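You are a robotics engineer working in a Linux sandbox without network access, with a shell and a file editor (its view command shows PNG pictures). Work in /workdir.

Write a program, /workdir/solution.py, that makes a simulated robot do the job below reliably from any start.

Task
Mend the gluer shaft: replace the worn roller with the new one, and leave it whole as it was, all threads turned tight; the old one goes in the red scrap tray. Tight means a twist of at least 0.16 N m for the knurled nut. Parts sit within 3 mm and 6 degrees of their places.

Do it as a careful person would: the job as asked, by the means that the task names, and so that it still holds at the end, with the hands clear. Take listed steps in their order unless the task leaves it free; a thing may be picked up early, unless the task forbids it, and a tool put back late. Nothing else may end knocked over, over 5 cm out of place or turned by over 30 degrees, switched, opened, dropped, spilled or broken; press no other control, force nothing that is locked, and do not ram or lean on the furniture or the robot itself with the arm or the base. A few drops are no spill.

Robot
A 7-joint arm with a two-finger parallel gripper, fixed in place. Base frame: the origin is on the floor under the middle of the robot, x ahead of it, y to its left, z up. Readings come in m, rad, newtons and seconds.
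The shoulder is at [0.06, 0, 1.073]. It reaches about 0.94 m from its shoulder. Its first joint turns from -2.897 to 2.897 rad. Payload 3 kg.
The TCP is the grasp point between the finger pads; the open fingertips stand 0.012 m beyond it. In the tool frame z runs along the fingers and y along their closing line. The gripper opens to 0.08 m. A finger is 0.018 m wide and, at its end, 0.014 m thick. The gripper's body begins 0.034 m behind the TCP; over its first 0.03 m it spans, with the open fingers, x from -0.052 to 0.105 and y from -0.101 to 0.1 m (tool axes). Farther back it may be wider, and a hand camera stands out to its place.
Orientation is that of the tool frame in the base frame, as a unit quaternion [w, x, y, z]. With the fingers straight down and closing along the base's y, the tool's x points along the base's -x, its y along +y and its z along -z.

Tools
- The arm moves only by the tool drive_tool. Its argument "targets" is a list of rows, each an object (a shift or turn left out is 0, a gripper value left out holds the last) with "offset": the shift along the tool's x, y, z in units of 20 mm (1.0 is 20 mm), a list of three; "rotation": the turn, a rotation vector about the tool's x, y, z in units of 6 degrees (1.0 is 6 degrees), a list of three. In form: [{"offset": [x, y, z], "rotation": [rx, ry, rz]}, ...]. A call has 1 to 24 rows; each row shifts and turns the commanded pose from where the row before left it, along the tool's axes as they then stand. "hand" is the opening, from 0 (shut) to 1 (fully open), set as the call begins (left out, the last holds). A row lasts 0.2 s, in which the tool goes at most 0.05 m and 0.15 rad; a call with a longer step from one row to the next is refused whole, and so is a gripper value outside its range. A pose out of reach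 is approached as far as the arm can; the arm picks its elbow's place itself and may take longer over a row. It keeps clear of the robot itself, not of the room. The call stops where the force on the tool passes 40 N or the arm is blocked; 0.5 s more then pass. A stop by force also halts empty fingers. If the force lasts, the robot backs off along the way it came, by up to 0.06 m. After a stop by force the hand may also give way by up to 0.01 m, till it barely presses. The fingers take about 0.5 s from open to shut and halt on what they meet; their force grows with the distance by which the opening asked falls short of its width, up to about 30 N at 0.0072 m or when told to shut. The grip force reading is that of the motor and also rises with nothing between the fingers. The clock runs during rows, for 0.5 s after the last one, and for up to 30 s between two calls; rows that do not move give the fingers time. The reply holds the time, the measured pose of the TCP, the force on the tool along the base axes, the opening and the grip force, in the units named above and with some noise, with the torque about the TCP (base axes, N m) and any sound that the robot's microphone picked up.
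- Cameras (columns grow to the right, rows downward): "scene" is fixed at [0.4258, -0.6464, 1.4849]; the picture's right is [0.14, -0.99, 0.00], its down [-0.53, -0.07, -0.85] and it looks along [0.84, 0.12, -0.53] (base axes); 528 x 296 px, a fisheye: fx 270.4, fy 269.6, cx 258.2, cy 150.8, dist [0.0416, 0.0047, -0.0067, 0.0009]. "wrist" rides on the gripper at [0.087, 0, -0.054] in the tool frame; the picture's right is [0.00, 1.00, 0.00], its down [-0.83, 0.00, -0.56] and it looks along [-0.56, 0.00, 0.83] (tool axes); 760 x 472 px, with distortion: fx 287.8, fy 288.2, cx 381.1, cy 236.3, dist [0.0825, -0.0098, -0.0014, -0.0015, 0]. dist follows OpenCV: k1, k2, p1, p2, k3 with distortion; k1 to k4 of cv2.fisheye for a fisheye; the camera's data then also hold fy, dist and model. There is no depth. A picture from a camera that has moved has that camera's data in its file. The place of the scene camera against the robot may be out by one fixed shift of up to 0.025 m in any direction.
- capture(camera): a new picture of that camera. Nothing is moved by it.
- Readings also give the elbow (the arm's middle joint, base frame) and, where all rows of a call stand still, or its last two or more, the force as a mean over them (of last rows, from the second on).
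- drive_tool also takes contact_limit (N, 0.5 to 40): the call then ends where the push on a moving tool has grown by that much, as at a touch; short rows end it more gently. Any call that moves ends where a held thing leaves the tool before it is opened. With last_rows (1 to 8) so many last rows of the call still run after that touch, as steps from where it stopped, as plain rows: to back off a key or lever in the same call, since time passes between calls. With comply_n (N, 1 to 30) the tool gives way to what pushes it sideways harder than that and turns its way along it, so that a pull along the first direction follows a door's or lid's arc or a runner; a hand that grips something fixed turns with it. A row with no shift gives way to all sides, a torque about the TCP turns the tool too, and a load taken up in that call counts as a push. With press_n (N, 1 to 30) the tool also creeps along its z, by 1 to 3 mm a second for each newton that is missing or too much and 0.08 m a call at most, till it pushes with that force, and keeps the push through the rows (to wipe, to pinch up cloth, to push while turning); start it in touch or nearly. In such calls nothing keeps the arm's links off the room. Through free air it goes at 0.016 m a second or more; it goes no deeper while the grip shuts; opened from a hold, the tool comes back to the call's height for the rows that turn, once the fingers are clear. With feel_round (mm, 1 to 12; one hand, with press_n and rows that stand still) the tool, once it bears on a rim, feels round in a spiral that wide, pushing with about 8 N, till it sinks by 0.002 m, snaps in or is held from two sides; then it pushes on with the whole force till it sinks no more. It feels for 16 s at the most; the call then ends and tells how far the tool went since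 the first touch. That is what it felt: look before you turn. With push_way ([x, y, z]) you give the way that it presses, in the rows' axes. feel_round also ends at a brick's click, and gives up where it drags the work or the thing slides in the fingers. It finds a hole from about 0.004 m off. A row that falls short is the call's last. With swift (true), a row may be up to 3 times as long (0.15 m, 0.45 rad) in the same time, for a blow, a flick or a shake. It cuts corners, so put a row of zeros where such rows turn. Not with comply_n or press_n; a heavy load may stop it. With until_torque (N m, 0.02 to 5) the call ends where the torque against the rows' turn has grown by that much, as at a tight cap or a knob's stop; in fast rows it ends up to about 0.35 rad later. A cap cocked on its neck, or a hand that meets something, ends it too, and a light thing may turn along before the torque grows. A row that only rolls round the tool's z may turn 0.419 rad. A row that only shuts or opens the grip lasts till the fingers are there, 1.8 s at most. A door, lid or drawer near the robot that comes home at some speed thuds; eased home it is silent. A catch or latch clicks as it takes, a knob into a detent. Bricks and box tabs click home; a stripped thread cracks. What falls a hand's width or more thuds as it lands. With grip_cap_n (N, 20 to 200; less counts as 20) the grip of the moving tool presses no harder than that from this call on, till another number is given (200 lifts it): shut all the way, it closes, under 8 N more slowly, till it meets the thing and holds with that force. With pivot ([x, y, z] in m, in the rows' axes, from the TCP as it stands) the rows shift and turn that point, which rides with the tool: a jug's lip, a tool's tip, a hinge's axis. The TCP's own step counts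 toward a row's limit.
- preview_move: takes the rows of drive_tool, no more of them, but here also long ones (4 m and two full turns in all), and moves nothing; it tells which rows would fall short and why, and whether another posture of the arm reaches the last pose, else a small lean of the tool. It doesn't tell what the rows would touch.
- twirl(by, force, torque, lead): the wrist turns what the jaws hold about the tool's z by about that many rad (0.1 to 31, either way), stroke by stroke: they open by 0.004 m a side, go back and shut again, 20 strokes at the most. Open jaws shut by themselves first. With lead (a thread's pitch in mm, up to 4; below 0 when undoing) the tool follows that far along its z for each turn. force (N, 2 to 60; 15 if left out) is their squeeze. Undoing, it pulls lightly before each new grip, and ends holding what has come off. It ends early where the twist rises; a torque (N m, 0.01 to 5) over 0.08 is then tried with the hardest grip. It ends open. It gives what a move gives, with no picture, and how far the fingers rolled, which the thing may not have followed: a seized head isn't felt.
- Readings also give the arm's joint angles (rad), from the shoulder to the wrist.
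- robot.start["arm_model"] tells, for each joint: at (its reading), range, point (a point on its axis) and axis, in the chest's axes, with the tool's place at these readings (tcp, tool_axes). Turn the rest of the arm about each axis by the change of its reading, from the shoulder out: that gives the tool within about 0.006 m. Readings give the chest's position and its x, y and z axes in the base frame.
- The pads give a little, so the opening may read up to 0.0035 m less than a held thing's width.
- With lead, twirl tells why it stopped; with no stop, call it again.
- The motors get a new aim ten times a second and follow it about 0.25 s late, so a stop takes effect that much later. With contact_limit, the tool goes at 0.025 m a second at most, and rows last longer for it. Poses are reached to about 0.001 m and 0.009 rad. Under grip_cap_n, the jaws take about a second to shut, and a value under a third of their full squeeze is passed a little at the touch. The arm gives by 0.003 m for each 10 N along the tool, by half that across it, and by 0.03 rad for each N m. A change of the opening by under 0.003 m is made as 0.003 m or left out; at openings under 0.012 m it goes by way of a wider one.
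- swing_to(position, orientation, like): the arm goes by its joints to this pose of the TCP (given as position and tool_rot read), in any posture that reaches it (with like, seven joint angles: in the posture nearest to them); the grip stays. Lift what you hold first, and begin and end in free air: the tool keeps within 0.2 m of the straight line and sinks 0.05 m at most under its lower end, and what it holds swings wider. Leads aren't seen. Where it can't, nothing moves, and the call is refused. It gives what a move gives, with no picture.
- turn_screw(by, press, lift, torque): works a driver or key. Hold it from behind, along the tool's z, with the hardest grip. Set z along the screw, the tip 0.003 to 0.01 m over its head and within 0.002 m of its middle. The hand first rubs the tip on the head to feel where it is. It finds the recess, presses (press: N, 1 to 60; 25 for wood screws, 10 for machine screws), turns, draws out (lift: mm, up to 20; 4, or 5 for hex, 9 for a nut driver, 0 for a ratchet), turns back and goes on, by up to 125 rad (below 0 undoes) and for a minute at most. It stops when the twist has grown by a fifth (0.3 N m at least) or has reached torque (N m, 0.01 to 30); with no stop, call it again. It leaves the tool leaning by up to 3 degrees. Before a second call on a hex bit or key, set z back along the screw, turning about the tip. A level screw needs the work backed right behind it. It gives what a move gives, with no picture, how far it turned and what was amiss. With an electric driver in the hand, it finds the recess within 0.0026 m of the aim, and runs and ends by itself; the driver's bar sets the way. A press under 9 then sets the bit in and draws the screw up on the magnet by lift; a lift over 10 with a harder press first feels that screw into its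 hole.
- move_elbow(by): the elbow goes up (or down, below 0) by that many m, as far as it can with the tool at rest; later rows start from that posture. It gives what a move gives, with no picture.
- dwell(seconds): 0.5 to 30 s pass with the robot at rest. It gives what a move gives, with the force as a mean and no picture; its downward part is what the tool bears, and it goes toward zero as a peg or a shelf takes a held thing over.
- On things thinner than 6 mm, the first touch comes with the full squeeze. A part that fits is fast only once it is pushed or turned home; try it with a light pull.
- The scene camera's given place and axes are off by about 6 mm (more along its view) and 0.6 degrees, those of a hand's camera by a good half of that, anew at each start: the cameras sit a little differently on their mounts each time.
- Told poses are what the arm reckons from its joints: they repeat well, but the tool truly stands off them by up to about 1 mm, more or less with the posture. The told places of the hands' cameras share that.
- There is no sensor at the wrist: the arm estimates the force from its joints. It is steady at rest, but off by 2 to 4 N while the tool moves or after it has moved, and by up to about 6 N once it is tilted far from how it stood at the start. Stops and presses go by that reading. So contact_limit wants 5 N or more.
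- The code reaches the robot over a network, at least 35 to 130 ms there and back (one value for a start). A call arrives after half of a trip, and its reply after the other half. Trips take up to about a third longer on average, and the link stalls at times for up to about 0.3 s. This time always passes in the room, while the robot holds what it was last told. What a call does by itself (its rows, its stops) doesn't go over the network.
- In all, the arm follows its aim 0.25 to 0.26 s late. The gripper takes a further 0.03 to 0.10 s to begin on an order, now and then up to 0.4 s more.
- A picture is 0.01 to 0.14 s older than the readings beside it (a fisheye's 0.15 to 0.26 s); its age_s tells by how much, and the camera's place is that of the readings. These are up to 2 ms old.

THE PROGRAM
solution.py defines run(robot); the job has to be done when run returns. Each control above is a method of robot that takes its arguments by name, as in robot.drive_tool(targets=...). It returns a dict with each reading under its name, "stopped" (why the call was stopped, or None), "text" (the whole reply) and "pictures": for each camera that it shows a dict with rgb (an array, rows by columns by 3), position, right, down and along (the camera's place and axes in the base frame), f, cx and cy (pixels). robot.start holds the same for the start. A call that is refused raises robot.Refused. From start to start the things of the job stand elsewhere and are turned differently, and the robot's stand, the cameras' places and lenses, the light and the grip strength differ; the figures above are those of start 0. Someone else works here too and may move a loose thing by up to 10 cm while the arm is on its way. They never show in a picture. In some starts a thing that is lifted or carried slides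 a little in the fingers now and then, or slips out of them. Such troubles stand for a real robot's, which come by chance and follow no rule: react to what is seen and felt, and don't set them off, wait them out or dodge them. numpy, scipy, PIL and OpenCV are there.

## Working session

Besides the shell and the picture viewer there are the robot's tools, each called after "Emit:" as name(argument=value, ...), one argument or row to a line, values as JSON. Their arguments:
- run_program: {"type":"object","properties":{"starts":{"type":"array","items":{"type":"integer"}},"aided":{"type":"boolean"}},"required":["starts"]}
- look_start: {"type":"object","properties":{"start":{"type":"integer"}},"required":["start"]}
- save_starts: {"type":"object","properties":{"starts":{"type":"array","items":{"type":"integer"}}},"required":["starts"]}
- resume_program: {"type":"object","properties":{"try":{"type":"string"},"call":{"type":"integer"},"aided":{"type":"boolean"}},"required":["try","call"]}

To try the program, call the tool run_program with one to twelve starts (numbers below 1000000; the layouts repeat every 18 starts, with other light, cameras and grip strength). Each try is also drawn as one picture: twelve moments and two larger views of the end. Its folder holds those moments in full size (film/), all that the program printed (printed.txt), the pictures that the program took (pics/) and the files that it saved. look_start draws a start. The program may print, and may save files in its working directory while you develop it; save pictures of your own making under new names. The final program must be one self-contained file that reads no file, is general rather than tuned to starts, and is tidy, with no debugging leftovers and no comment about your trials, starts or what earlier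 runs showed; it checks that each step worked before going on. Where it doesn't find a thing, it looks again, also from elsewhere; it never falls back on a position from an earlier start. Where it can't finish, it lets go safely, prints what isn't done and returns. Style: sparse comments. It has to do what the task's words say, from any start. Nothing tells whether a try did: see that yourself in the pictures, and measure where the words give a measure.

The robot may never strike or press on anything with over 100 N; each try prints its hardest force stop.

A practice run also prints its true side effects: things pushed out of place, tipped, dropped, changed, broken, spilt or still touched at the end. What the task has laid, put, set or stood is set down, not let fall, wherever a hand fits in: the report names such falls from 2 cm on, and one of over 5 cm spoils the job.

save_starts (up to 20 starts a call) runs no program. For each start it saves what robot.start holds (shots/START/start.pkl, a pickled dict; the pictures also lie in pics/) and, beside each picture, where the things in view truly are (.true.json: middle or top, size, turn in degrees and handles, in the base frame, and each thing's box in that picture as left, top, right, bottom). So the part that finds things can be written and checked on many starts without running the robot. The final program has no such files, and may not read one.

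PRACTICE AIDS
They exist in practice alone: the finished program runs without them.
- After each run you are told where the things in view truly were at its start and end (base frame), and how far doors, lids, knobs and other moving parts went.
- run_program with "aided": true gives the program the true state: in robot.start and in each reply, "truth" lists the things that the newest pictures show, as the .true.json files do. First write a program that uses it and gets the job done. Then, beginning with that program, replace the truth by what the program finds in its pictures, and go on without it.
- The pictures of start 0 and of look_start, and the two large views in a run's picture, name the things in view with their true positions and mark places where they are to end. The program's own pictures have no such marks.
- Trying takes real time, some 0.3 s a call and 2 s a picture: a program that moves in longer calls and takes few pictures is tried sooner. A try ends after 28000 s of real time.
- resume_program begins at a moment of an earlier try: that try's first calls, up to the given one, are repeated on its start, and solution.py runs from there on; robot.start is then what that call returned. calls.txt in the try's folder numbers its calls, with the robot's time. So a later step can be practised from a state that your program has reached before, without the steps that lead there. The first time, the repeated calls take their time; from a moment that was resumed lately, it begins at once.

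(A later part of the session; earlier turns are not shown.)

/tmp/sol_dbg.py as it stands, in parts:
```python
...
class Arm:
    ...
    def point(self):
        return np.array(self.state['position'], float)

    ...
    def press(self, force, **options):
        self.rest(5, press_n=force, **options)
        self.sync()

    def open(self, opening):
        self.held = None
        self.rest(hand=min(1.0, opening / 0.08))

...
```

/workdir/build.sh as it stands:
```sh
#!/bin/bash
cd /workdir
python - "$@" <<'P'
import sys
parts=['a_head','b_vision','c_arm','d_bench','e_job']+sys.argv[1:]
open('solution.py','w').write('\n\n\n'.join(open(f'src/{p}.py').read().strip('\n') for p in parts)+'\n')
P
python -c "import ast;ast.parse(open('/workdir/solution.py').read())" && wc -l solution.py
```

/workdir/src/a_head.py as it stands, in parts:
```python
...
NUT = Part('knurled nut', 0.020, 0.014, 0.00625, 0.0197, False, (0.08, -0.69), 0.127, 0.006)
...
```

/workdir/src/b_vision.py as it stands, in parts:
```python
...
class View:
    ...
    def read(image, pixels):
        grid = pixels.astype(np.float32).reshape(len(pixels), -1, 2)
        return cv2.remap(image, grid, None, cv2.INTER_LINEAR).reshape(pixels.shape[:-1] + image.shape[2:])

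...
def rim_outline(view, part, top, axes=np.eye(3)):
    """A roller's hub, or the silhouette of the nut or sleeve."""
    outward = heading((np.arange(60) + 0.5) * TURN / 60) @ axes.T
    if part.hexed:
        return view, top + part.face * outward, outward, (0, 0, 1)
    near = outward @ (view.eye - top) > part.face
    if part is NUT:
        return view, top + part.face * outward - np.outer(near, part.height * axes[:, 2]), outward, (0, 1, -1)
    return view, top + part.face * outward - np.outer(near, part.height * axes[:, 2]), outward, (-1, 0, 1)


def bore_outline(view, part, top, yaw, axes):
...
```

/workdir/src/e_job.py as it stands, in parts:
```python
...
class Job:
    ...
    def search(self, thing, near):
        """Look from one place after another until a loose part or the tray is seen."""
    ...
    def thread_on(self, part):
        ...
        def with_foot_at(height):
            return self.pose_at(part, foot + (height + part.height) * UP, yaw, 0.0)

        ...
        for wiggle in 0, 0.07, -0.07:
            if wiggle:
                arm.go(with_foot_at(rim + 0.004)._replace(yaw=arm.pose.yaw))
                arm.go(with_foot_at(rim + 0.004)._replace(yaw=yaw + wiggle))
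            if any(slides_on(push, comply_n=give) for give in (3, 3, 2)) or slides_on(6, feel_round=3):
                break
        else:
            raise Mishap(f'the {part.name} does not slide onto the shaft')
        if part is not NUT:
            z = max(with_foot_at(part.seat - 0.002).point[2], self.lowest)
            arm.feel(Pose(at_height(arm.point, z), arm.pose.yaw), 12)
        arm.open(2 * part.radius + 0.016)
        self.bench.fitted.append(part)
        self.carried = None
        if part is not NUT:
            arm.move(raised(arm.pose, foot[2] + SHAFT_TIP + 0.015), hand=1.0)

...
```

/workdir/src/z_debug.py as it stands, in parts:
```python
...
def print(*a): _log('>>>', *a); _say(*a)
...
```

```bash
cd /workdir; grep -n "press_n" runs/054_start17*/log.txt runs/054_start18*/log.txt | grep "press_n': 6\|press_n=6" | cut -c1-330 | head -60
```

```text
runs/054_start171/log.txt:226:#186 290.2 refit.thread_on.slides_on.press.rest n=5 {'press_n': 6, 'comply_n': 3} p=[0.6242, 0.2502, 0.8896] F=[-0.3, -1.6, 4.2] Tz=0.1 w=0.0384 g=26.8 q=[0.417, 0.438, 0.0, 1.962, 0.0, 0.742, -0.003]  
runs/054_start172/log.txt:223:#185 280.9 refit.thread_on.slides_on.press.rest n=5 {'press_n': 6, 'comply_n': 3} p=[0.4061, 0.547, 0.8909] F=[-1.3, 0.3, 4.9] Tz=0.0 w=0.0385 g=36.7 q=[0.984, 0.515, 0.024, 1.831, -0.014, 0.798, 0.014]  
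runs/054_start173/log.txt:314:#230 366.7 refit.thread_on.slides_on.press.rest n=5 {'press_n': 6, 'comply_n': 3} p=[0.4765, 0.4773, 0.8916] F=[1.4, -2.3, -0.4] Tz=0.1 w=0.0396 g=24.8 q=[0.808, 0.478, 0.049, 1.888, -0.031, 0.778, 0.021]  
runs/054_start174/log.txt:239:#188 304.0 refit.thread_on.slides_on.press.rest n=5 {'press_n': 6, 'comply_n': 3} p=[0.69, 0.3369, 0.8908] F=[-0.9, -0.8, 4.8] Tz=0.31 w=0.0396 g=40.8 q=[0.475, 0.71, 0.023, 1.494, -0.024, 0.939, 0.016]  
runs/054_start175/log.txt:246:#183 280.7 refit.thread_on.slides_on.press.rest n=5 {'press_n': 6, 'comply_n': 3} p=[0.7247, -0.0001, 0.8903] F=[-1.8, 0.7, 5.3] Tz=0.29 w=0.0384 g=25.6 q=[-0.01, 0.56, 0.01, 1.756, -0.007, 0.822, 0.009]  
runs/054_start176/log.txt:242:#187 283.9 refit.thread_on.slides_on.press.rest n=5 {'press_n': 6, 'comply_n': 3} p=[0.6752, 0.3997, 0.8902] F=[-1.4, -2.6, 3.3] Tz=0.02 w=0.0389 g=26.1 q=[0.562, 0.773, 0.019, 1.386, -0.017, 0.979, 0.012]  
runs/054_start177/log.txt:245:#184 295.9 refit.thread_on.slides_on.press.rest n=5 {'press_n': 6, 'comply_n': 3} p=[0.4767, 0.5491, 0.8953] F=[-1.2, -0.6, 3.8] Tz=-0.24 w=0.0395 g=42.4 q=[0.901, 0.625, 0.026, 1.628, -0.026, 0.892, 0.019]  
runs/054_start177/log.txt:246:#185 297.5 refit.thread_on.slides_on.press.rest n=5 {'press_n': 6, 'comply_n': 3} p=[0.4767, 0.5492, 0.8937] F=[-2.2, 0.9, 2.5] Tz=-0.2 w=0.0395 g=42.1 q=[0.901, 0.628, 0.026, 1.628, -0.026, 0.888, 0.019]  
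runs/054_start178/log.txt:236:#188 288.2 refit.thread_on.slides_on.press.rest n=5 {'press_n': 6, 'comply_n': 3} p=[0.1942, 0.6886, 0.8911] F=[-0.7, -2.5, 5.7] Tz=0.14 w=0.0388 g=31.2 q=[1.372, 0.667, 0.009, 1.573, -0.007, 0.897, 0.007]  
runs/054_start179/log.txt:286:#225 351.8 refit.thread_on.slides_on.press.rest n=5 {'press_n': 6, 'comply_n': 3} p=[0.5474, 0.5483, 0.8933] F=[-1.6, 0.1, 0.2] Tz=0.14 w=0.0394 g=42.8 q=[0.817, 0.771, 0.037, 1.381, -0.03, 0.99, 0.016]  
runs/054_start179/log.txt:339:#269 410.2 refit.thread_on.slides_on.press.rest n=5 {'press_n': 6, 'comply_n': 3} p=[0.5475, 0.5487, 0.8909] F=[-2.4, 1.1, -0.5] Tz=0.15 w=0.0384 g=40.5 q=[0.822, 0.778, 0.028, 1.375, -0.017, 0.991, 0.007]  
runs/054_start179/log.txt:393:#312 471.7 refit.thread_on.slides_on.press.rest n=5 {'press_n': 6, 'comply_n': 3} p=[0.5467, 0.5476, 0.8933] F=[-1.3, -0.2, 0.0] Tz=0.05 w=0.0384 g=43.8 q=[0.864, 0.766, -0.026, 1.389, 0.017, 0.986, -0.007]  
runs/054_start180/log.txt:240:#187 291.7 refit.thread_on.slides_on.press.rest n=5 {'press_n': 6, 'comply_n': 3} p=[0.689, 0.3356, 0.8921] F=[-0.4, 0.6, -0.3] Tz=-0.08 w=0.0387 g=37.0 q=[0.483, 0.7, 0.009, 1.51, -0.003, 0.93, 0.0]  
runs/054_start180/log.txt:289:#222 328.1 refit.thread_on.slides_on.press.rest n=5 {'press_n': 6, 'comply_n': 3} p=[0.6898, 0.336, 0.8931] F=[-0.3, 0.0, -0.5] Tz=-0.1 w=0.0393 g=37.0 q=[0.494, 0.703, -0.003, 1.501, 0.002, 0.937, 0.002]  
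runs/054_start180/log.txt:290:#223 329.7 refit.thread_on.slides_on.press.rest n=5 {'press_n': 6, 'comply_n': 3} p=[0.6895, 0.3367, 0.8898] F=[-2.4, -1.1, 5.7] Tz=-0.02 w=0.0393 g=37.0 q=[0.494, 0.709, -0.003, 1.501, 0.0, 0.932, 0.003]  
runs/054_start181/log.txt:243:#185 295.8 refit.thread_on.slides_on.press.rest n=5 {'press_n': 6, 'comply_n': 3} p=[0.3003, 0.5749, 0.8894] F=[-1.7, -3.6, 5.8] Tz=-0.13 w=0.0397 g=27.7 q=[1.143, 0.457, 0.033, 1.932, -0.026, 0.756, 0.016]  
runs/054_start182/log.txt:318:#234 348.2 refit.thread_on.slides_on.press.rest n=5 {'press_n': 6, 'comply_n': 3} p=[0.6764, 0.0495, 0.8926] F=[1.0, -0.7, 0.0] Tz=0.1 w=0.0385 g=42.2 q=[0.054, 0.436, 0.028, 1.957, -0.017, 0.75, 0.009]  
```

```bash
cd /workdir; sed -n 228,250p runs/054_start180/log.txt | cut -c1-380; echo; sed -n 282,296p runs/054_start180/log.txt | cut -c1-330; echo; sed -n 282,292p runs/054_start179/log.txt | cut -c1-330;  echo; sed -n 335,345p runs/054_start179/log.txt | cut -c1-330; echo; sed -n 390,398p runs/054_start179/log.txt | cut -c1-330
```

```text
#178 282.6 refit.fetch.pick.grip.shut_on.rest n=1 {'hand': 0.0, 'grip_cap_n': 25} p=[0.5079, 0.3358, 0.7523] F=[-1.1, 0.9, 0.6] Tz=-0.1 w=0.0389 g=22.8 q=[0.578, 0.616, 0.056, 2.136, -0.091, 0.389, 0.047]  
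#179 283.4 refit.fetch.pick.grip.shut_on.rest n=1 {'hand': 0.0, 'grip_cap_n': 200} p=[0.5079, 0.3358, 0.7523] F=[-0.9, 0.3, 0.5] Tz=-0.1 w=0.0387 g=35.8 q=[0.579, 0.616, 0.056, 2.136, -0.091, 0.389, 0.049]  
#180 285.2 refit.fetch.pick.rise n=6  p=[0.5079, 0.3354, 0.9287] F=[-0.1, 1.2, -3.0] Tz=-0.09 w=0.0387 g=36.4 q=[0.538, 0.225, 0.106, 2.173, -0.038, 0.745, 0.009]  
#182 286.8 refit.thread_on.over_shaft.travel n=5  p=[0.689, 0.3358, 0.9288] F=[-1.8, 0.3, -0.9] Tz=0.02 w=0.0387 g=36.5 q=[0.483, 0.651, 0.007, 1.492, -0.002, 0.997, 0.0]  
#183 287.6 refit.thread_on.over_shaft.square.swing n=0  p=[0.6881, 0.3366, 0.9294] F=[-1.0, 0.1, -1.1] Tz=-0.03 w=0.0387 g=36.8 q=[0.485, 0.649, 0.007, 1.496, -0.002, 0.995, 0.002]  
#184 SHOT 28 refit.thread_on.scan.look
      find_held knurled nut [0.6881 0.3374 0.9312] tilt [0.2 0.3] share 0.88 err [-0.9  0.4  0.2] yaw -0.0 truetilt 0 (0.2s)
      find_tray [0.8764 0.2706 0.7391] -45.0 true [0.877, 0.27, 0.752] (0.0s)
      find_standing worn roller [0.8853 0.27   0.7611] share 0.86 err [ 5.3  0.  -4.9] yaw 0.0 truetilt 0 (0.1s)
      find_standing worn roller [0.8803 0.2705 0.7651] share 0.84 err [ 0.3  0.5 -0.9] yaw 0.9 truetilt 0 (0.0s)
#185 288.9 refit.thread_on n=1  p=[0.6882, 0.3364, 0.9046] F=[-1.4, 1.2, -0.4] Tz=-0.03 w=0.0387 g=36.6 q=[0.483, 0.681, 0.009, 1.506, -0.002, 0.949, 0.002]  
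#186 290.1 refit.thread_on.feel n=3 {'contact_limit': 8} p=[0.6886, 0.3355, 0.899] F=[-0.5, 0.8, 0.3] Tz=-0.04 w=0.0387 g=36.9 q=[0.483, 0.689, 0.009, 1.508, -0.003, 0.941, 0.0]  
#187 291.7 refit.thread_on.slides_on.press.rest n=5 {'press_n': 6, 'comply_n': 3} p=[0.689, 0.3356, 0.8921] F=[-0.4, 0.6, -0.3] Tz=-0.08 w=0.0387 g=37.0 q=[0.483, 0.7, 0.009, 1.51, -0.003, 0.93, 0.0]  
#188 292.5 refit.thread_on.open.rest n=1 {'hand': 0.7} p=[0.6888, 0.3351, 0.8927] F=[-0.5, 0.7, 1.4] Tz=-0.16 w=0.0556 g=0.2 q=[0.487, 0.7, 0.003, 1.508, -0.01, 0.934, 0.005] STOP stopped in row 1: the force on the tool passed its limit at 78 N (the  ['heard: thud']
#189 SHOT 29 refit.gap.look
      find_on_shaft knurled nut gap None true [0.627, 0.265, 0.747] -22.0 (0.0s)
#190 293.6 refit.gap.over_shaft.travel.rise n=2  p=[0.6884, 0.3345, 0.9294] F=[-0.6, 0.8, -0.1] Tz=-0.19 w=0.0588 g=0.0 q=[0.487, 0.648, 0.005, 1.496, -0.012, 0.997, 0.007]  
#192 294.4 refit.gap.over_shaft.travel n=1  p=[0.6886, 0.3367, 0.9292] F=[-1.0, 0.1, 0.4] Tz=-0.09 w=0.0588 g=0.0 q=[0.489, 0.651, 0.005, 1.491, -0.012, 1.0, 0.009]  
#193 295.2 refit.gap.over_shaft.square.swing n=0  p=[0.6886, 0.3366, 0.929] F=[-0.3, 0.3, 0.7] Tz=-0.04 w=0.0588 g=0.2 q=[0.483, 0.649, 0.01, 1.492, -0.005, 0.997, 0.003]  
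#194 296.0 refit.gap.over_shaft.open.rest n=1 {'hand': 1.0} p=[0.6886, 0.3365, 0.9291] F=[-0.2, 0.0, 0.7] Tz=-0.03 w=0.0797 g=0.1 q=[0.483, 0.649, 0.01, 1.494, -0.005, 0.997, 0.003]  
#195 SHOT 30 refit.gap.look
      find_on_shaft knurled nut gap None true [0.627, 0.265, 0.747] -22.0 (0.0s)
#196 SHOT 31 refit.gap.look

#219 SHOT 36 refit.thread_on.scan.look
      find_held knurled nut [0.688  0.3366 0.9309] tilt [0.1 0.3] share 0.91 err [-1.   0.6 -0.1] yaw -0.0 truetilt 0 (0.2s)
      find_tray [0.8756 0.2703 0.7391] -45.3 true [0.877, 0.27, 0.752] (0.0s)
      find_standing worn roller [0.8845 0.2696 0.7611] share 0.85 err [ 4.5 -0.4 -4.9] yaw -1.2 truetilt 0 (0.1s)
      find_standing worn roller [0.8795 0.2701 0.7651] share 0.84 err [-0.5  0.1 -0.9] yaw -2.1 truetilt 0 (0.1s)
#220 325.4 refit.thread_on n=1  p=[0.689, 0.3368, 0.9054] F=[-0.4, -0.2, 0.5] Tz=0.03 w=0.0393 g=36.5 q=[0.496, 0.684, -0.003, 1.499, 0.002, 0.956, 0.002]  
#221 326.6 refit.thread_on.feel n=3 {'contact_limit': 8} p=[0.6893, 0.3357, 0.8992] F=[-2.1, -0.5, 0.4] Tz=-0.08 w=0.0393 g=36.3 q=[0.494, 0.693, -0.003, 1.503, 0.002, 0.946, 0.002]  
#222 328.1 refit.thread_on.slides_on.press.rest n=5 {'press_n': 6, 'comply_n': 3} p=[0.6898, 0.336, 0.8931] F=[-0.3, 0.0, -0.5] Tz=-0.1 w=0.0393 g=37.0 q=[0.494, 0.703, -0.003, 1.501, 0.002, 0.937, 0.002]  
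#223 329.7 refit.thread_on.slides_on.press.rest n=5 {'press_n': 6, 'comply_n': 3} p=[0.6895, 0.3367, 0.8898] F=[-2.4, -1.1, 5.7] Tz=-0.02 w=0.0393 g=37.0 q=[0.494, 0.709, -0.003, 1.501, 0.0, 0.932, 0.003]  
#224 331.1 refit.thread_on.open.rest n=1 {'hand': 0.7} p=[0.6895, 0.3366, 0.8897] F=[-0.4, -1.0, 0.6] Tz=-0.04 w=0.0562 g=0.0 q=[0.494, 0.709, -0.003, 1.501, 0.0, 0.932, 0.003]  
#225 SHOT 37 refit.gap.look
      find_on_shaft knurled nut gap 11.07 true [0.689, 0.336, 0.884] -41.0 (0.1s)
#226 SHOT 38 tighten.gap.look
      find_on_shaft knurled nut gap 11.13 true [0.689, 0.336, 0.884] -41.0 (0.1s)
#227 332.4 tighten.reach_nut.over_shaft.travel.rise n=2  p=[0.6898, 0.3359, 0.927] F=[-0.5, 1.1, 0.0] Tz=-0.19 w=0.0562 g=0.0 q=[0.492, 0.656, -0.002, 1.489, -0.002, 0.995, 0.002]  

      find_standing worn roller [0.7385 0.4817 0.762 ] share 0.87 err [ 5.5  0.7 -4. ] yaw 0.5 truetilt 0 (0.1s)
      find_standing worn roller [0.734  0.4817 0.766 ] share 0.91 err [ 1.   0.7 -0. ] yaw 0.4 truetilt 0 (0.1s)
#223 349.0 refit.thread_on n=1  p=[0.5475, 0.5488, 0.9067] F=[-1.8, -0.1, -1.2] Tz=-0.02 w=0.0394 g=43.6 q=[0.819, 0.752, 0.035, 1.377, -0.028, 1.009, 0.014]  
#224 350.2 refit.thread_on.feel n=3 {'contact_limit': 8} p=[0.5468, 0.5492, 0.9004] F=[-1.7, 0.1, -0.3] Tz=0.14 w=0.0394 g=43.0 q=[0.819, 0.761, 0.035, 1.379, -0.03, 1.0, 0.016]  
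#225 351.8 refit.thread_on.slides_on.press.rest n=5 {'press_n': 6, 'comply_n': 3} p=[0.5474, 0.5483, 0.8933] F=[-1.6, 0.1, 0.2] Tz=0.14 w=0.0394 g=42.8 q=[0.817, 0.771, 0.037, 1.381, -0.03, 0.99, 0.016]  
#226 352.8 refit.thread_on.open.rest n=1 {'hand': 0.7} p=[0.5474, 0.5483, 0.8935] F=[-1.7, 0.0, 1.5] Tz=0.15 w=0.0565 g=0.0 q=[0.817, 0.771, 0.037, 1.379, -0.03, 0.99, 0.016]  
#227 SHOT 36 refit.gap.look
      find_on_shaft knurled nut gap -0.81 true [0.548, 0.548, 0.873] -17.0 (0.0s)
#228 353.9 refit.turn_nut_over.over_shaft.travel.rise n=2  p=[0.5471, 0.5481, 0.9287] F=[-0.8, 0.8, 1.0] Tz=-0.08 w=0.0565 g=0.1 q=[0.815, 0.724, 0.04, 1.367, -0.03, 1.052, 0.016]  
#230 354.9 refit.turn_nut_over.over_shaft.square.swing n=0  p=[0.5471, 0.5483, 0.9292] F=[-0.6, 0.4, 1.2] Tz=-0.08 w=0.0565 g=0.1 q=[0.815, 0.724, 0.04, 1.365, -0.03, 1.052, 0.016]  
#231 355.7 refit.turn_nut_over.over_shaft.open.rest n=1 {'hand': 0.75} p=[0.5472, 0.5483, 0.9306] F=[-1.0, 0.5, 1.3] Tz=-0.05 w=0.0604 g=0.1 q=[0.815, 0.723, 0.04, 1.365, -0.03, 1.054, 0.016]  

      find_standing worn roller [0.7379 0.4818 0.762 ] share 0.83 err [ 4.9  0.8 -4. ] yaw 0.5 truetilt 0 (0.1s)
      find_standing worn roller [0.7335 0.4818 0.766 ] share 0.87 err [ 0.5  0.8 -0. ] yaw 0.9 truetilt 0 (0.1s)
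#267 407.4 refit.thread_on n=1  p=[0.5477, 0.5484, 0.9066] F=[-2.1, -0.4, -0.8] Tz=-0.01 w=0.0384 g=40.2 q=[0.827, 0.754, 0.023, 1.375, -0.023, 1.012, 0.012]  
#268 408.6 refit.thread_on.feel n=3 {'contact_limit': 8} p=[0.5475, 0.5485, 0.9013] F=[-1.1, 0.3, -1.0] Tz=0.2 w=0.0384 g=40.5 q=[0.824, 0.763, 0.028, 1.374, -0.017, 1.007, 0.007]  
#269 410.2 refit.thread_on.slides_on.press.rest n=5 {'press_n': 6, 'comply_n': 3} p=[0.5475, 0.5487, 0.8909] F=[-2.4, 1.1, -0.5] Tz=0.15 w=0.0384 g=40.5 q=[0.822, 0.778, 0.028, 1.375, -0.017, 0.991, 0.007]  
#270 411.2 refit.thread_on.open.rest n=1 {'hand': 0.7} p=[0.5475, 0.5488, 0.8912] F=[-2.5, 1.1, 0.9] Tz=0.13 w=0.0564 g=0.2 q=[0.824, 0.778, 0.028, 1.375, -0.017, 0.991, 0.007]  
#271 SHOT 42 refit.gap.look
      find_on_shaft knurled nut gap -0.79 true [0.547, 0.548, 0.873] 34.0 (0.0s)
#272 412.4 refit.turn_nut_over.over_shaft.travel.rise n=2  p=[0.5473, 0.5485, 0.9298] F=[-0.4, 0.5, 0.6] Tz=-0.01 w=0.0564 g=0.0 q=[0.826, 0.726, 0.028, 1.361, -0.026, 1.056, 0.014]  
#274 413.3 refit.turn_nut_over.over_shaft.square.swing n=0  p=[0.5475, 0.5485, 0.9299] F=[-0.4, 0.8, 1.0] Tz=0.01 w=0.0564 g=0.1 q=[0.826, 0.726, 0.028, 1.36, -0.024, 1.058, 0.014]  
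#275 414.1 refit.turn_nut_over.over_shaft.open.rest n=1 {'hand': 0.75} p=[0.5475, 0.5485, 0.9299] F=[-0.4, 0.7, 1.0] Tz=0.01 w=0.0604 g=0.0 q=[0.826, 0.726, 0.028, 1.36, -0.024, 1.058, 0.014]  

      find_standing worn roller [0.7336 0.4816 0.766 ] share 0.90 err [ 0.6  0.6 -0. ] yaw 0.2 truetilt 0 (0.0s)
#310 468.9 refit.thread_on n=1  p=[0.5467, 0.5486, 0.9055] F=[-0.9, 0.1, -0.7] Tz=-0.05 w=0.0384 g=44.1 q=[0.866, 0.752, -0.028, 1.381, 0.017, 1.007, -0.007]  
#311 470.1 refit.thread_on.feel n=3 {'contact_limit': 8} p=[0.5463, 0.5474, 0.9004] F=[-1.7, 0.4, -0.1] Tz=0.16 w=0.0384 g=43.4 q=[0.866, 0.756, -0.026, 1.388, 0.019, 0.997, -0.007]  
#312 471.7 refit.thread_on.slides_on.press.rest n=5 {'press_n': 6, 'comply_n': 3} p=[0.5467, 0.5476, 0.8933] F=[-1.3, -0.2, 0.0] Tz=0.05 w=0.0384 g=43.8 q=[0.864, 0.766, -0.026, 1.389, 0.017, 0.986, -0.007]  
#313 473.1 refit.thread_on.open.rest n=1 {'hand': 0.7} p=[0.5467, 0.5479, 0.8935] F=[-1.4, -0.2, 0.7] Tz=0.04 w=0.0564 g=0.0 q=[0.86, 0.766, -0.023, 1.388, 0.023, 0.988, -0.01]  
#314 SHOT 48 refit.gap.look
      find_on_shaft knurled nut gap 10.59 true [0.548, 0.548, 0.884] 94.0 (0.0s)
#315 SHOT 49 tighten.gap.look
      find_on_shaft knurled nut gap 10.53 true [0.548, 0.548, 0.884] 94.0 (0.0s)
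```

```bash
cd /workdir; cat > dev/nutrel.py <<'P'
import glob,re,sys
rows=[]
for f in sorted(glob.glob('runs/*/log.txt')):
    if len(sys.argv)>1 and f.split('/')[1][:3] < sys.argv[1]: continue
    L=open(f).read().split('\n')
    for i,l in enumerate(L):
        if 'thread_on.open.rest' in l and "'hand': 0.7" in l and "'hand': 0.7}" in l.replace('0.7000000000000001','0.7'):
            p=L[i-1]
            m=re.search(r'p=\[.*?, .*?, (.*?)\] F=\[(.*?), (.*?), (.*?)\]',p)
            if not m: continue
            gap=[x for x in L[i:i+6] if 'find_on_shaft' in x]
            g=re.search(r'gap (\S+)',gap[0]).group(1) if gap else '?'
            rows.append((f.split('/')[1],float(m.group(1)),float(m.group(4)),'STOP' in l,'thud' in l,g))
print(len(rows))
bear=[r for r in rows if r[2]>2]; free=[r for r in rows if r[2]<=2]
print('bearing',len(bear),[r for r in bear if r[3] or r[4] or r[5]=='None'])
print('free',len(free),[r for r in free if r[3] or r[4] or r[5]=='None'])
import numpy as np
print(np.percentile([r[1] for r in bear],[0,10,50,90,100]))
print([ (r[0],r[1],r[2],r[5]) for r in rows if r[5] not in('None','?') and float(r[5])<5])
P
python dev/nutrel.py; grep -l "passed its limit" runs/0[45]*/log.txt | while read f; do grep -H "passed its limit" $f | sed 's/q=\[.*\] STOP/STOP/' | cut -c1-260; done | tail -30
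```

```text
96
bearing 52 []
free 44 [('054_start180', 0.8921, -0.3, True, True, 'None')]
[0.879   0.88942 0.8904  0.89166 0.8937 ]
[('016_start17', 0.8924, -2.5, '-0.49'), ('020_start11', 0.879, 3.7, '-0.57'), ('020_start2', 0.886, -1.5, '-0.3'), ('020_start9', 0.8899, -0.2, '-0.65'), ('023_start51', 0.879, 0.5, '-0.26'), ('054_start179', 0.8933, 0.2, '-0.81'), ('054_start179', 0.8909, -0.5, '-0.79')]
runs/040_start126/log.txt:#211 329.1 scrap.pick.grip.shut_on.rest n=1 {'hand': 0.0, 'grip_cap_n': 200} p=[0.6335, 0.1644, 0.7569] F=[0.6, -0.2, 3.2] Tz=0.0 w=0.0557 g=41.3 q3=-0.08 STOP stopped in row 1: the force on the tool passed its limit at 47 N (the  
runs/041_start126/log.txt:200 329.1 [0.6338 0.1644 0.7568] [0.6, -0.2, 3.2] 0.0557 41.1 stopped in row 1: the force on the tool passed its limit at 47 N (the readings are from after the stop); the commanded pose is now the measured one
runs/054_start180/log.txt:#188 292.5 refit.thread_on.open.rest n=1 {'hand': 0.7} p=[0.6888, 0.3351, 0.8927] F=[-0.5, 0.7, 1.4] Tz=-0.16 w=0.0556 g=0.2 STOP stopped in row 1: the force on the tool passed its limit at 78 N (the  ['heard: thud']
```

```bash
cd /workdir; python - <<'P'
s=open('src/e_job.py').read()
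old="""        if part is not NUT:
            z = max(with_foot_at(part.seat - 0.002).point[2], self.lowest)
"""
new="""        if part is NUT:
            arm.press(push, comply_n=3)  # down onto the thread's start, so that it doesn't fall
        else:
            z = max(with_foot_at(part.seat - 0.002).point[2], self.lowest)
"""
assert old in s
open('src/e_job.py','w').write(s.replace(old,new))
P
./build.sh z_debug; sed -n 305,330p src/e_job.py; cat src/d_bench.py; df -h /workdir | tail -1
```

```text
1506 solution.py
                arm.move(raised(self.pose_at(part, top, pose.yaw, pose.lean), z), hand=opening / 0.08)
                # Some leans hide the part from the camera; after a few tries the search's find has to do.
                if not lying and part not in self.scan() and attempt < 3:
                    del bench.loose[part]
                if part not in bench.loose or apart(self.top_of(part), top) > allowed:
                    break
                top = self.top_of(part)
            else:
                face = bench.loose[part]
                self.grip(part, self.pose_at(part, top, pose.yaw, pose.lean), top, face.yaw)
                overhang = 0.031 + part.radius - apart(top, bench.foot)
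                if overhang > 0:
                    away = at_height(top - bench.foot, 0.0) / apart(top, bench.foot)
                    arm.move(arm.pose._replace(point=arm.point + overhang * away + 0.003 * UP), step=0.005)
                self.rise()
                if not lying:
                    return
                tilt = np.linalg.norm(face.tilt)
                top = self.tip_over() if tilt > 1 else self.tip_over(pose.lean, tilt)
        raise Mishap(f'the {part.name} could not be picked up')

    def fetch(self, part, leans):
        """Get a part into the hand, upright and with one of these leans; it is gripped anew if need be."""
        for _ in range(3):
            if self.arm.held is part and self.hold.lean in leans and self.hold.tilt < 0.045:
                return
# ---------------------------------------------------------------- the bench

CARD_HALF, CARD_HEIGHT, CARD_SLOPE = 0.26, 0.26, 0.32


def within(points, place, size, margin=0.0):
    local = (points - place.point) @ turned(place.yaw * UP)
    return (np.abs(local[..., 0]) < size[0] + margin) & (np.abs(local[..., 1]) < size[1] + margin)


def cylinder(foot, radius, low, high):
    return np.vstack([circle(foot + z * UP, radius, 24) for z in np.linspace(low, high, int((high - low) / 0.012) + 2)])


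class Bench:
    """What is known of the things on the bench."""

    def __init__(self, stand, card, views):
        self.stand, self.card, self.views = stand, card, views
        self.foot, self.z = stand.point, stand.point[2]
        self.tray = None
        self.fitted = [WORN, SLEEVE, NUT]
        self.loose = {}

    def stack(self):
        shaft = [cylinder(self.foot, 0.02, 0.01, 0.08), cylinder(self.foot, 0.028, 0.042, 0.064),
                 cylinder(self.foot, 0.01, 0.08, SHAFT_TIP)]
        return np.vstack(shaft + [cylinder(self.foot, p.radius, p.seat, p.seat + p.height) for p in self.fitted])

    def obstacles(self, but=None, stack=True):
        things = [box_sides(self.foot + PLATE[2] * UP, self.stand.yaw, np.array(PLATE) * k)[0] for k in (0.6, 0.8, 1)]
        things += [circle(self.foot + ear * heading(self.stand.yaw) + 0.006 * UP, 0.011, 8) for ear in (-0.066, 0.066)]
        things += [cylinder(face.top, p.radius, -p.height, 0) for p, face in self.loose.items() if p is not but]
        if stack:
            things.append(self.stack())
        if self.tray:
            things += [box_sides(self.tray.point + z * UP, self.tray.yaw, np.array(TRAY) - inset)[0]
                       for z, inset in ((0.012, 0.003), (TRAY[2], 0.003), (TRAY[2], 0))]
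        if self.card:
            back, along = heading(self.card.yaw), heading(self.card.yaw + TURN / 4)
            edge = self.card.point - 0.003 * back + np.outer(np.arange(-CARD_HALF, CARD_HALF, 0.015), along)
            things += [edge + z * (UP + CARD_SLOPE * back) for z in np.arange(0, CARD_HEIGHT, 0.02)]
        return np.vstack(things)

    def behind_card(self, points, margin=0.0):
        if not self.card:
            return np.zeros(points.shape[:-1], bool)
        middle = Place(self.card.point + 0.3 * heading(self.card.yaw), self.card.yaw)
        return within(points, middle, (0.3, CARD_HALF), margin)

    def in_tray(self, point):
        return self.tray is not None and within(point, self.tray, TRAY, -0.012)

    def scrapped(self):
        """Whether the worn roller rests flat on the tray's floor."""
        face = self.loose.get(WORN)
        return face is not None and not self.lies(WORN) and within(face.top, self.tray, TRAY, 0.004 - WORN.radius)

    def level(self, point):
        """Height of what a part stands on at this point."""
        if within(point, self.stand, PLATE, 0.012):
            return self.z + 0.01
        return self.z + (0.004 if self.in_tray(point) else 0)

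    def lies(self, part):
        return part in self.loose and np.linalg.norm(self.loose[part].tilt) > ASKEW

    def scan(self, view, held=None, lost=None):
        """Note where the tray and the loose parts are. Gives those that are in the picture."""
        view.hide(self.stack())
        seen = set()
        tray = find_tray(view, self.z)
        if tray and not self.behind_card(tray.point):
            self.tray = tray
            seen.add(TRAY)
        middle = view.on_level((view.lens['cx'], view.lens['cy']), self.z)
        for part in PARTS:
            if part is held or part in self.fitted:
                continue

            def possible(points):
                taken = [apart(points, face.top) < 0.02 for other, face in self.loose.items() if other is not part]
                return ~np.any(taken + [self.behind_card(points)], 0)

            def find(centre, half):
                standing = find_standing(view, part, centre, half, possible)
                if part is not lost or standing and standing.share > 0.72:
                    return standing
                propped = find_propped(view, part, centre, half, possible)
                return propped or standing or find_lying(view, part, centre[2], possible)

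            face = find(middle, 0.08 + view.eye[2] - self.z)
            if face and self.level(face.top) > self.z:
                face = find(at_height(face.top, self.level(face.top)), 0.02) or face
            if face:
                self.loose[part] = face
                seen.add(part)
        return seen

    def bare(self, point):
        """Whether the first pictures showed nothing but wood round a point."""
        rings = np.array([circle(point, radius, 18) for radius in (0.02, 0.05, 0.08)])
        samples = [view.sample(rings) for view in self.views]
        wood = [(like(tones, WOOD, 0.1) > 0.5) & (np.abs(tones[..., 0]) < 0.6) & clear for tones, clear in samples]
        return np.any(wood, 0).mean() > 0.95

    def room_at(self, point):
        room = [apart(point, self.foot) - 0.07] + [apart(point, face.top) - p.radius for p, face in self.loose.items()]
        return min(room + ([apart(point, self.tray.point) - 0.085] if self.tray else []))

    def free_spots(self):
        """Places to set a part down, the best first."""
        spots = [spot for radius in np.arange(0.15, 0.31, 0.03) for spot in circle(self.foot, radius, 30)
                 if 0.4 < apart(spot, SHOULDER) < 0.7 and self.room_at(spot) > 0.055
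                 and not self.behind_card(spot, 0.12) and self.bare(spot)]
        return sorted(spots, key=lambda spot: apart(spot, self.foot) - 3 * min(self.room_at(spot), 0.1))
/dev/vda        252G   11G   71G  14% /
```

Emit:
run_program(
  starts=[180,183,184,185,186,187],
)

```text
start 180: the program ran to its end; ended at 410 s after 279 calls; force stops 0; side effects: none; picture: runs/055_start180/film.png
truly, at the start (base frame, m): shaft collar middle [0.689, 0.336, 0.776], turned -45.0 degrees; belt roller middle [0.689, 0.336, 0.793], turned -45.0 degrees; short spacer sleeve middle [0.689, 0.336, 0.811], turned -45.0 degrees; new roller middle [0.773, 0.122, 0.751], turned 125.0 degrees; long spacer sleeve middle [0.689, 0.336, 0.853], turned -45.0 degrees; knurled nut middle [0.689, 0.336, 0.874], turned -45.0 degrees; worn roller middle [0.689, 0.336, 0.829], turned -45.0 degrees; red scrap tray top [0.877, 0.269, 0.744], turned -45.0 degrees
truly, at the end (base frame, m): belt roller middle [0.689, 0.336, 0.793], turned -45.0 degrees; new roller middle [0.69, 0.336, 0.829], turned 135.0 degrees; long spacer sleeve middle [0.689, 0.337, 0.853], turned -47.0 degrees; knurled nut middle [0.689, 0.336, 0.874], turned 72.0 degrees; worn roller middle [0.877, 0.27, 0.755], turned -4.0 degrees; red scrap tray top [0.877, 0.269, 0.744], turned -45.0 degrees; scrap tray middle [0.877, 0.269, 0.752], turned -45.0 degrees; leaflet middle [1.001, 0.505, 0.873], turned -51.0 degrees
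The new roller is on the shaft, the nut is tight and the worn roller is in the scrap tray.

start 183: the program ran to its end; ended at 416 s after 275 calls; force stops 0; side effects: none; picture: runs/055_start183/film.png
truly, at the start (base frame, m): shaft collar middle [0.725, 0.0, 0.776], turned -90.0 degrees; belt roller middle [0.725, 0.0, 0.793], turned -90.0 degrees; short spacer sleeve middle [0.725, 0.0, 0.811], turned -90.0 degrees; new roller middle [0.578, -0.173, 0.751], turned 67.0 degrees; long spacer sleeve middle [0.725, 0.0, 0.853], turned -90.0 degrees; knurled nut middle [0.725, 0.0, 0.874], turned -90.0 degrees; worn roller middle [0.725, 0.0, 0.829], turned -90.0 degrees; red scrap tray top [0.779, -0.155, 0.744], turned 102.0 degrees
truly, at the end (base frame, m): belt roller middle [0.725, 0.0, 0.793], turned -90.0 degrees; new roller middle [0.725, 0.0, 0.829], turned 91.0 degrees; long spacer sleeve middle [0.725, 0.0, 0.853], turned -88.0 degrees; knurled nut middle [0.725, 0.0, 0.874], turned 41.0 degrees; worn roller middle [0.778, -0.155, 0.755], turned -51.0 degrees; red scrap tray top [0.779, -0.155, 0.744], turned 102.0 degrees; scrap tray middle [0.779, -0.155, 0.752], turned 102.0 degrees; leaflet middle [0.993, -0.003, 0.873], turned -94.0 degrees
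The new roller is on the shaft, the nut is tight and the worn roller is in the scrap tray.

start 184: the program ran to its end; ended at 425 s after 278 calls; force stops 0; side effects: none; picture: runs/055_start184/film.png
truly, at the start (base frame, m): belt roller middle [0.0, 0.575, 0.793], turned 0.0 degrees; new roller middle [0.023, 0.492, 0.751], turned 96.0 degrees; long spacer sleeve middle [0.0, 0.575, 0.853], turned 0.0 degrees; knurled nut middle [0.0, 0.575, 0.874], turned 0.0 degrees; worn roller middle [0.0, 0.575, 0.829], turned 0.0 degrees; red scrap tray top [0.155, 0.551, 0.744], turned -114.0 degrees; scrap tray middle [0.155, 0.551, 0.752], turned -114.0 degrees; leaflet middle [-0.06, 0.805, 0.873], turned -15.0 degrees
truly, at the end (base frame, m): shaft collar middle [0.0, 0.575, 0.776], turned 0.0 degrees; belt roller middle [0.0, 0.575, 0.793], turned 0.0 degrees; new roller middle [0.0, 0.575, 0.829], turned 60.0 degrees; long spacer sleeve middle [0.0, 0.575, 0.853], turned -1.0 degrees; knurled nut middle [0.0, 0.575, 0.874], turned 117.0 degrees; worn roller middle [0.155, 0.552, 0.755], turned 128.0 degrees; red scrap tray top [0.155, 0.551, 0.744], turned -114.0 degrees; scrap tray middle [0.155, 0.551, 0.752], turned -114.0 degrees; leaflet middle [-0.06, 0.805, 0.873], turned -15.0 degrees
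The new roller is on the shaft, the nut is tight and the worn roller is in the scrap tray.

start 185: the program ran to its end; ended at 478 s after 324 calls; force stops 0; side effects: none; picture: runs/055_start185/film.png
truly, at the start (base frame, m): shaft collar middle [0.15, 0.725, 0.776], turned 0.0 degrees; belt roller middle [0.15, 0.725, 0.793], turned 0.0 degrees; short spacer sleeve middle [0.15, 0.725, 0.811], turned 0.0 degrees; new roller middle [0.303, 0.766, 0.751], turned 139.0 degrees; long spacer sleeve middle [0.15, 0.725, 0.853], turned 0.0 degrees; knurled nut middle [0.15, 0.725, 0.874], turned 0.0 degrees; worn roller middle [0.15, 0.725, 0.829], turned 0.0 degrees; red scrap tray top [0.247, 0.629, 0.744], turned 69.0 degrees
truly, at the end (base frame, m): shaft collar middle [0.15, 0.725, 0.776], turned 0.0 degrees; belt roller middle [0.15, 0.725, 0.793], turned 0.0 degrees; short spacer sleeve middle [0.15, 0.725, 0.811], turned 0.0 degrees; new roller middle [0.15, 0.725, 0.829], turned 0.0 degrees; long spacer sleeve middle [0.149, 0.725, 0.853], turned 1.0 degrees; knurled nut middle [0.15, 0.725, 0.874], turned 122.0 degrees; worn roller middle [0.246, 0.628, 0.755], turned 145.0 degrees; red scrap tray top [0.247, 0.627, 0.744], turned 69.0 degrees; scrap tray middle [0.247, 0.627, 0.752], turned 69.0 degrees
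The new roller is on the shaft, the nut is tight and the worn roller is in the scrap tray.

start 186: the program ran to its end; ended at 422 s after 269 calls; force stops 0; side effects: none; picture: runs/055_start186/film.png
truly, at the start (base frame, m): shaft collar middle [0.477, 0.548, 0.776], turned -45.0 degrees; belt roller middle [0.477, 0.548, 0.793], turned -45.0 degrees; short spacer sleeve middle [0.477, 0.548, 0.811], turned -45.0 degrees; new roller middle [0.584, 0.374, 0.751], turned -58.0 degrees; long spacer sleeve middle [0.477, 0.548, 0.853], turned -45.0 degrees; knurled nut middle [0.477, 0.548, 0.874], turned -45.0 degrees; worn roller middle [0.477, 0.548, 0.829], turned -45.0 degrees; red scrap tray top [0.665, 0.481, 0.744], turned -45.0 degrees
truly, at the end (base frame, m): belt roller middle [0.477, 0.548, 0.793], turned -45.0 degrees; new roller middle [0.477, 0.548, 0.829], turned -45.0 degrees; long spacer sleeve middle [0.478, 0.549, 0.853], turned -46.0 degrees; knurled nut middle [0.477, 0.548, 0.874], turned 76.0 degrees; worn roller middle [0.665, 0.478, 0.755], turned -28.0 degrees; red scrap tray top [0.665, 0.481, 0.744], turned -45.0 degrees; scrap tray middle [0.665, 0.481, 0.752], turned -45.0 degrees; leaflet middle [0.764, 0.777, 0.873], turned -38.0 degrees
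The new roller is on the shaft, the nut is tight and the worn roller is in the scrap tray.

start 187: the program ran to its end; ended at 454 s after 321 calls; force stops 0; side effects: none; picture: runs/055_start187/film.png
truly, at the start (base frame, m): shaft collar middle [0.583, 0.583, 0.776], turned -45.0 degrees; belt roller middle [0.583, 0.583, 0.793], turned -45.0 degrees; short spacer sleeve middle [0.583, 0.583, 0.811], turned -45.0 degrees; new roller middle [0.555, 0.485, 0.751], turned -30.0 degrees; knurled nut middle [0.583, 0.583, 0.874], turned -45.0 degrees; worn roller middle [0.583, 0.583, 0.829], turned -45.0 degrees; red scrap tray top [0.677, 0.41, 0.744], turned -6.0 degrees
truly, at the end (base frame, m): shaft collar middle [0.583, 0.584, 0.776], turned -45.0 degrees; belt roller middle [0.583, 0.584, 0.793], turned -45.0 degrees; short spacer sleeve middle [0.583, 0.584, 0.811], turned -45.0 degrees; new roller middle [0.583, 0.584, 0.829], turned -45.0 degrees; long spacer sleeve middle [0.584, 0.583, 0.853], turned -35.0 degrees; knurled nut middle [0.583, 0.583, 0.874], turned 90.0 degrees; worn roller middle [0.677, 0.411, 0.755], turned -39.0 degrees; red scrap tray top [0.677, 0.41, 0.744], turned -6.0 degrees; scrap tray middle [0.677, 0.41, 0.752], turned -6.0 degrees
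The new roller is on the shaft, the nut is tight and the worn roller is in the scrap tray.
```

```bash
cd /workdir; python dev/nutrel.py 055; for s in 180 183 184 185 186 187; do echo == $s; grep -h ">>>\|thread_on.press\|STOP.*limit\|thud\|crack" runs/055_start$s/log.txt | sed 's/q=\[.*\]//' | cut -c1-200; grep "snug" runs/055_start$s/log.txt | tail -4 | sed 's/q=\[.*\]//' | cut -c1-160;  grep find_on_shaft runs/055_start$s/log.txt | tail -1; done
```

```text
6
bearing 6 []
free 0 []
[0.89    0.89005 0.8902  0.8908  0.8911 ]
[]
== 180
#188 293.5 refit.thread_on.press.rest n=5 {'press_n': 6, 'comply_n': 3} p=[0.6888, 0.3363, 0.8902] F=[-2.9, -1.6, 5.3] Tz=-0.17 w=0.0385 g=36.2   
>>> The new roller is on the shaft, the nut is tight and the worn roller is in the scrap tray.
#268 400.0 tighten.snug.turn_to n=1  p=[0.6887, 0.3366, 0.8758] F=[-0.1, -3.0, -1.0] Tz=0.51 w=0.0386 g=26.4   
#269 401.1 tighten.snug.rest n=3  p=[0.6887, 0.3366, 0.8758] F=[-0.1, -2.7, -1.2] Tz=0.57 w=0.0386 g=26.6   
#270 402.9 tighten.snug.open.rest n=1 {'hand': 0.6499999999999999} p=[0.688, 0.3371, 0.876] F=[-0.4, 0.3, 0.0] Tz=-0.04 w=0.0516 g=0.2   
#271 404.1 tighten.snug.rest n=3  p=[0.688, 0.3371, 0.8761] F=[-0.3, 0.3, 0.1] Tz=-0.04 w=0.0516 g=0.1   
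      find_on_shaft knurled nut gap 0.38 true None None (0.0s)
== 183
#194 303.4 refit.thread_on.press.rest n=5 {'press_n': 6, 'comply_n': 3} p=[0.7256, -0.0001, 0.89] F=[-1.5, -1.4, 4.7] Tz=0.14 w=0.0387 g=27.4   
>>> The new roller is on the shaft, the nut is tight and the worn roller is in the scrap tray.
#264 404.6 tighten.snug.turn_to n=1  p=[0.7251, 0.0001, 0.8761] F=[1.5, -0.3, 0.7] Tz=0.6 w=0.0389 g=27.4   
#265 405.8 tighten.snug.rest n=3  p=[0.7252, 0.0001, 0.8761] F=[1.5, 0.2, 0.6] Tz=0.6 w=0.0389 g=26.7   
#266 406.8 tighten.snug.open.rest n=1 {'hand': 0.6499999999999999} p=[0.7251, 0.0, 0.876] F=[-0.4, 0.5, 0.3] Tz=-0.03 w=0.0518 g=0.1   
#267 408.1 tighten.snug.rest n=3  p=[0.7251, 0.0001, 0.8761] F=[-0.5, 0.4, 0.3] Tz=-0.03 w=0.0518 g=0.0   
      find_on_shaft knurled nut gap 0.72 true None None (0.0s)
== 184
#187 302.0 refit.thread_on.press.rest n=5 {'press_n': 6, 'comply_n': 3} p=[-0.0006, 0.5758, 0.8902] F=[-0.2, 0.0, 4.2] Tz=0.09 w=0.0394 g=33.2   
>>> The new roller is on the shaft, the nut is tight and the worn roller is in the scrap tray.
#267 412.8 tighten.snug.turn_to n=1  p=[-0.0005, 0.5751, 0.8767] F=[0.4, -0.5, 0.9] Tz=0.68 w=0.0391 g=28.5   
#268 414.0 tighten.snug.rest n=3  p=[-0.0006, 0.5751, 0.8767] F=[0.9, -2.1, 1.7] Tz=0.59 w=0.0391 g=28.7   
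#269 415.2 tighten.snug.open.rest n=1 {'hand': 0.6499999999999999} p=[-0.0005, 0.5751, 0.8767] F=[-0.3, -0.6, 0.7] Tz=0.07 w=0.0521 g=0.1   
#270 416.4 tighten.snug.rest n=3  p=[-0.0005, 0.5751, 0.8767] F=[0.1, -0.5, 0.7] Tz=0.07 w=0.0521 g=0.0   
      find_on_shaft knurled nut gap 0.64 true None None (0.0s)
== 185
#222 352.8 refit.thread_on.press.rest n=5 {'press_n': 6, 'comply_n': 3} p=[0.15, 0.7245, 0.8901] F=[-1.8, -2.4, 5.4] Tz=0.09 w=0.0387 g=36.7   
>>> The new roller is on the shaft, the nut is tight and the worn roller is in the scrap tray.
#311 466.6 tighten.snug.turn_to n=1  p=[0.1486, 0.7245, 0.8761] F=[-0.6, 0.7, -0.5] Tz=0.57 w=0.0389 g=30.5   
#312 467.7 tighten.snug.rest n=3  p=[0.1486, 0.7245, 0.8761] F=[-1.0, -0.5, -0.1] Tz=0.51 w=0.0389 g=29.7   
#313 468.9 tighten.snug.open.rest n=1 {'hand': 0.6499999999999999} p=[0.1497, 0.724, 0.8761] F=[0.2, 0.6, -0.4] Tz=-0.04 w=0.0519 g=0.1   
#314 470.0 tighten.snug.rest n=3  p=[0.1494, 0.7241, 0.8761] F=[0.3, 0.5, -0.4] Tz=-0.01 w=0.0519 g=0.1   
      find_on_shaft knurled nut gap 0.52 true None None (0.0s)
== 186
#185 302.9 refit.thread_on.press.rest n=5 {'press_n': 6, 'comply_n': 3} p=[0.4778, 0.5488, 0.8905] F=[1.3, 1.2, 3.4] Tz=0.04 w=0.0396 g=25.4   
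>>> The new roller is on the shaft, the nut is tight and the worn roller is in the scrap tray.
#258 409.6 tighten.snug.turn_to n=1  p=[0.4775, 0.5482, 0.8762] F=[4.3, -1.1, -2.8] Tz=0.43 w=0.0391 g=32.1   
#259 410.9 tighten.snug.rest n=3  p=[0.4775, 0.5482, 0.8762] F=[4.3, -1.0, -2.9] Tz=0.52 w=0.0389 g=32.5   
#260 413.1 tighten.snug.open.rest n=1 {'hand': 0.6499999999999999} p=[0.4774, 0.5481, 0.8752] F=[1.7, 1.8, -0.8] Tz=-0.03 w=0.052 g=0.0   
#261 414.3 tighten.snug.rest n=3  p=[0.4775, 0.5481, 0.8754] F=[1.7, 1.8, -0.8] Tz=-0.03 w=0.052 g=0.0   
      find_on_shaft knurled nut gap 0.39 true None None (0.0s)
== 187
#219 328.0 refit.thread_on.press.rest n=5 {'press_n': 6, 'comply_n': 3} p=[0.584, 0.5829, 0.8911] F=[-1.1, -1.3, 3.9] Tz=-0.1 w=0.0386 g=31.2   
>>> The new roller is on the shaft, the nut is tight and the worn roller is in the scrap tray.
#310 445.0 tighten.snug.turn_to n=1  p=[0.584, 0.5827, 0.8758] F=[3.6, 5.3, 0.6] Tz=0.54 w=0.0391 g=31.9   
#311 446.1 tighten.snug.rest n=3  p=[0.5839, 0.5827, 0.8758] F=[3.7, 5.0, 0.8] Tz=0.51 w=0.0391 g=32.3   
#312 447.3 tighten.snug.open.rest n=1 {'hand': 0.6499999999999999} p=[0.584, 0.5826, 0.8759] F=[0.0, 0.8, 0.7] Tz=-0.09 w=0.0522 g=0.2   
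#313 448.4 tighten.snug.rest n=3  p=[0.5839, 0.5827, 0.8758] F=[0.0, 0.8, 0.8] Tz=-0.08 w=0.0522 g=0.0   
      find_on_shaft knurled nut gap 0.25 true None None (0.0s)
```

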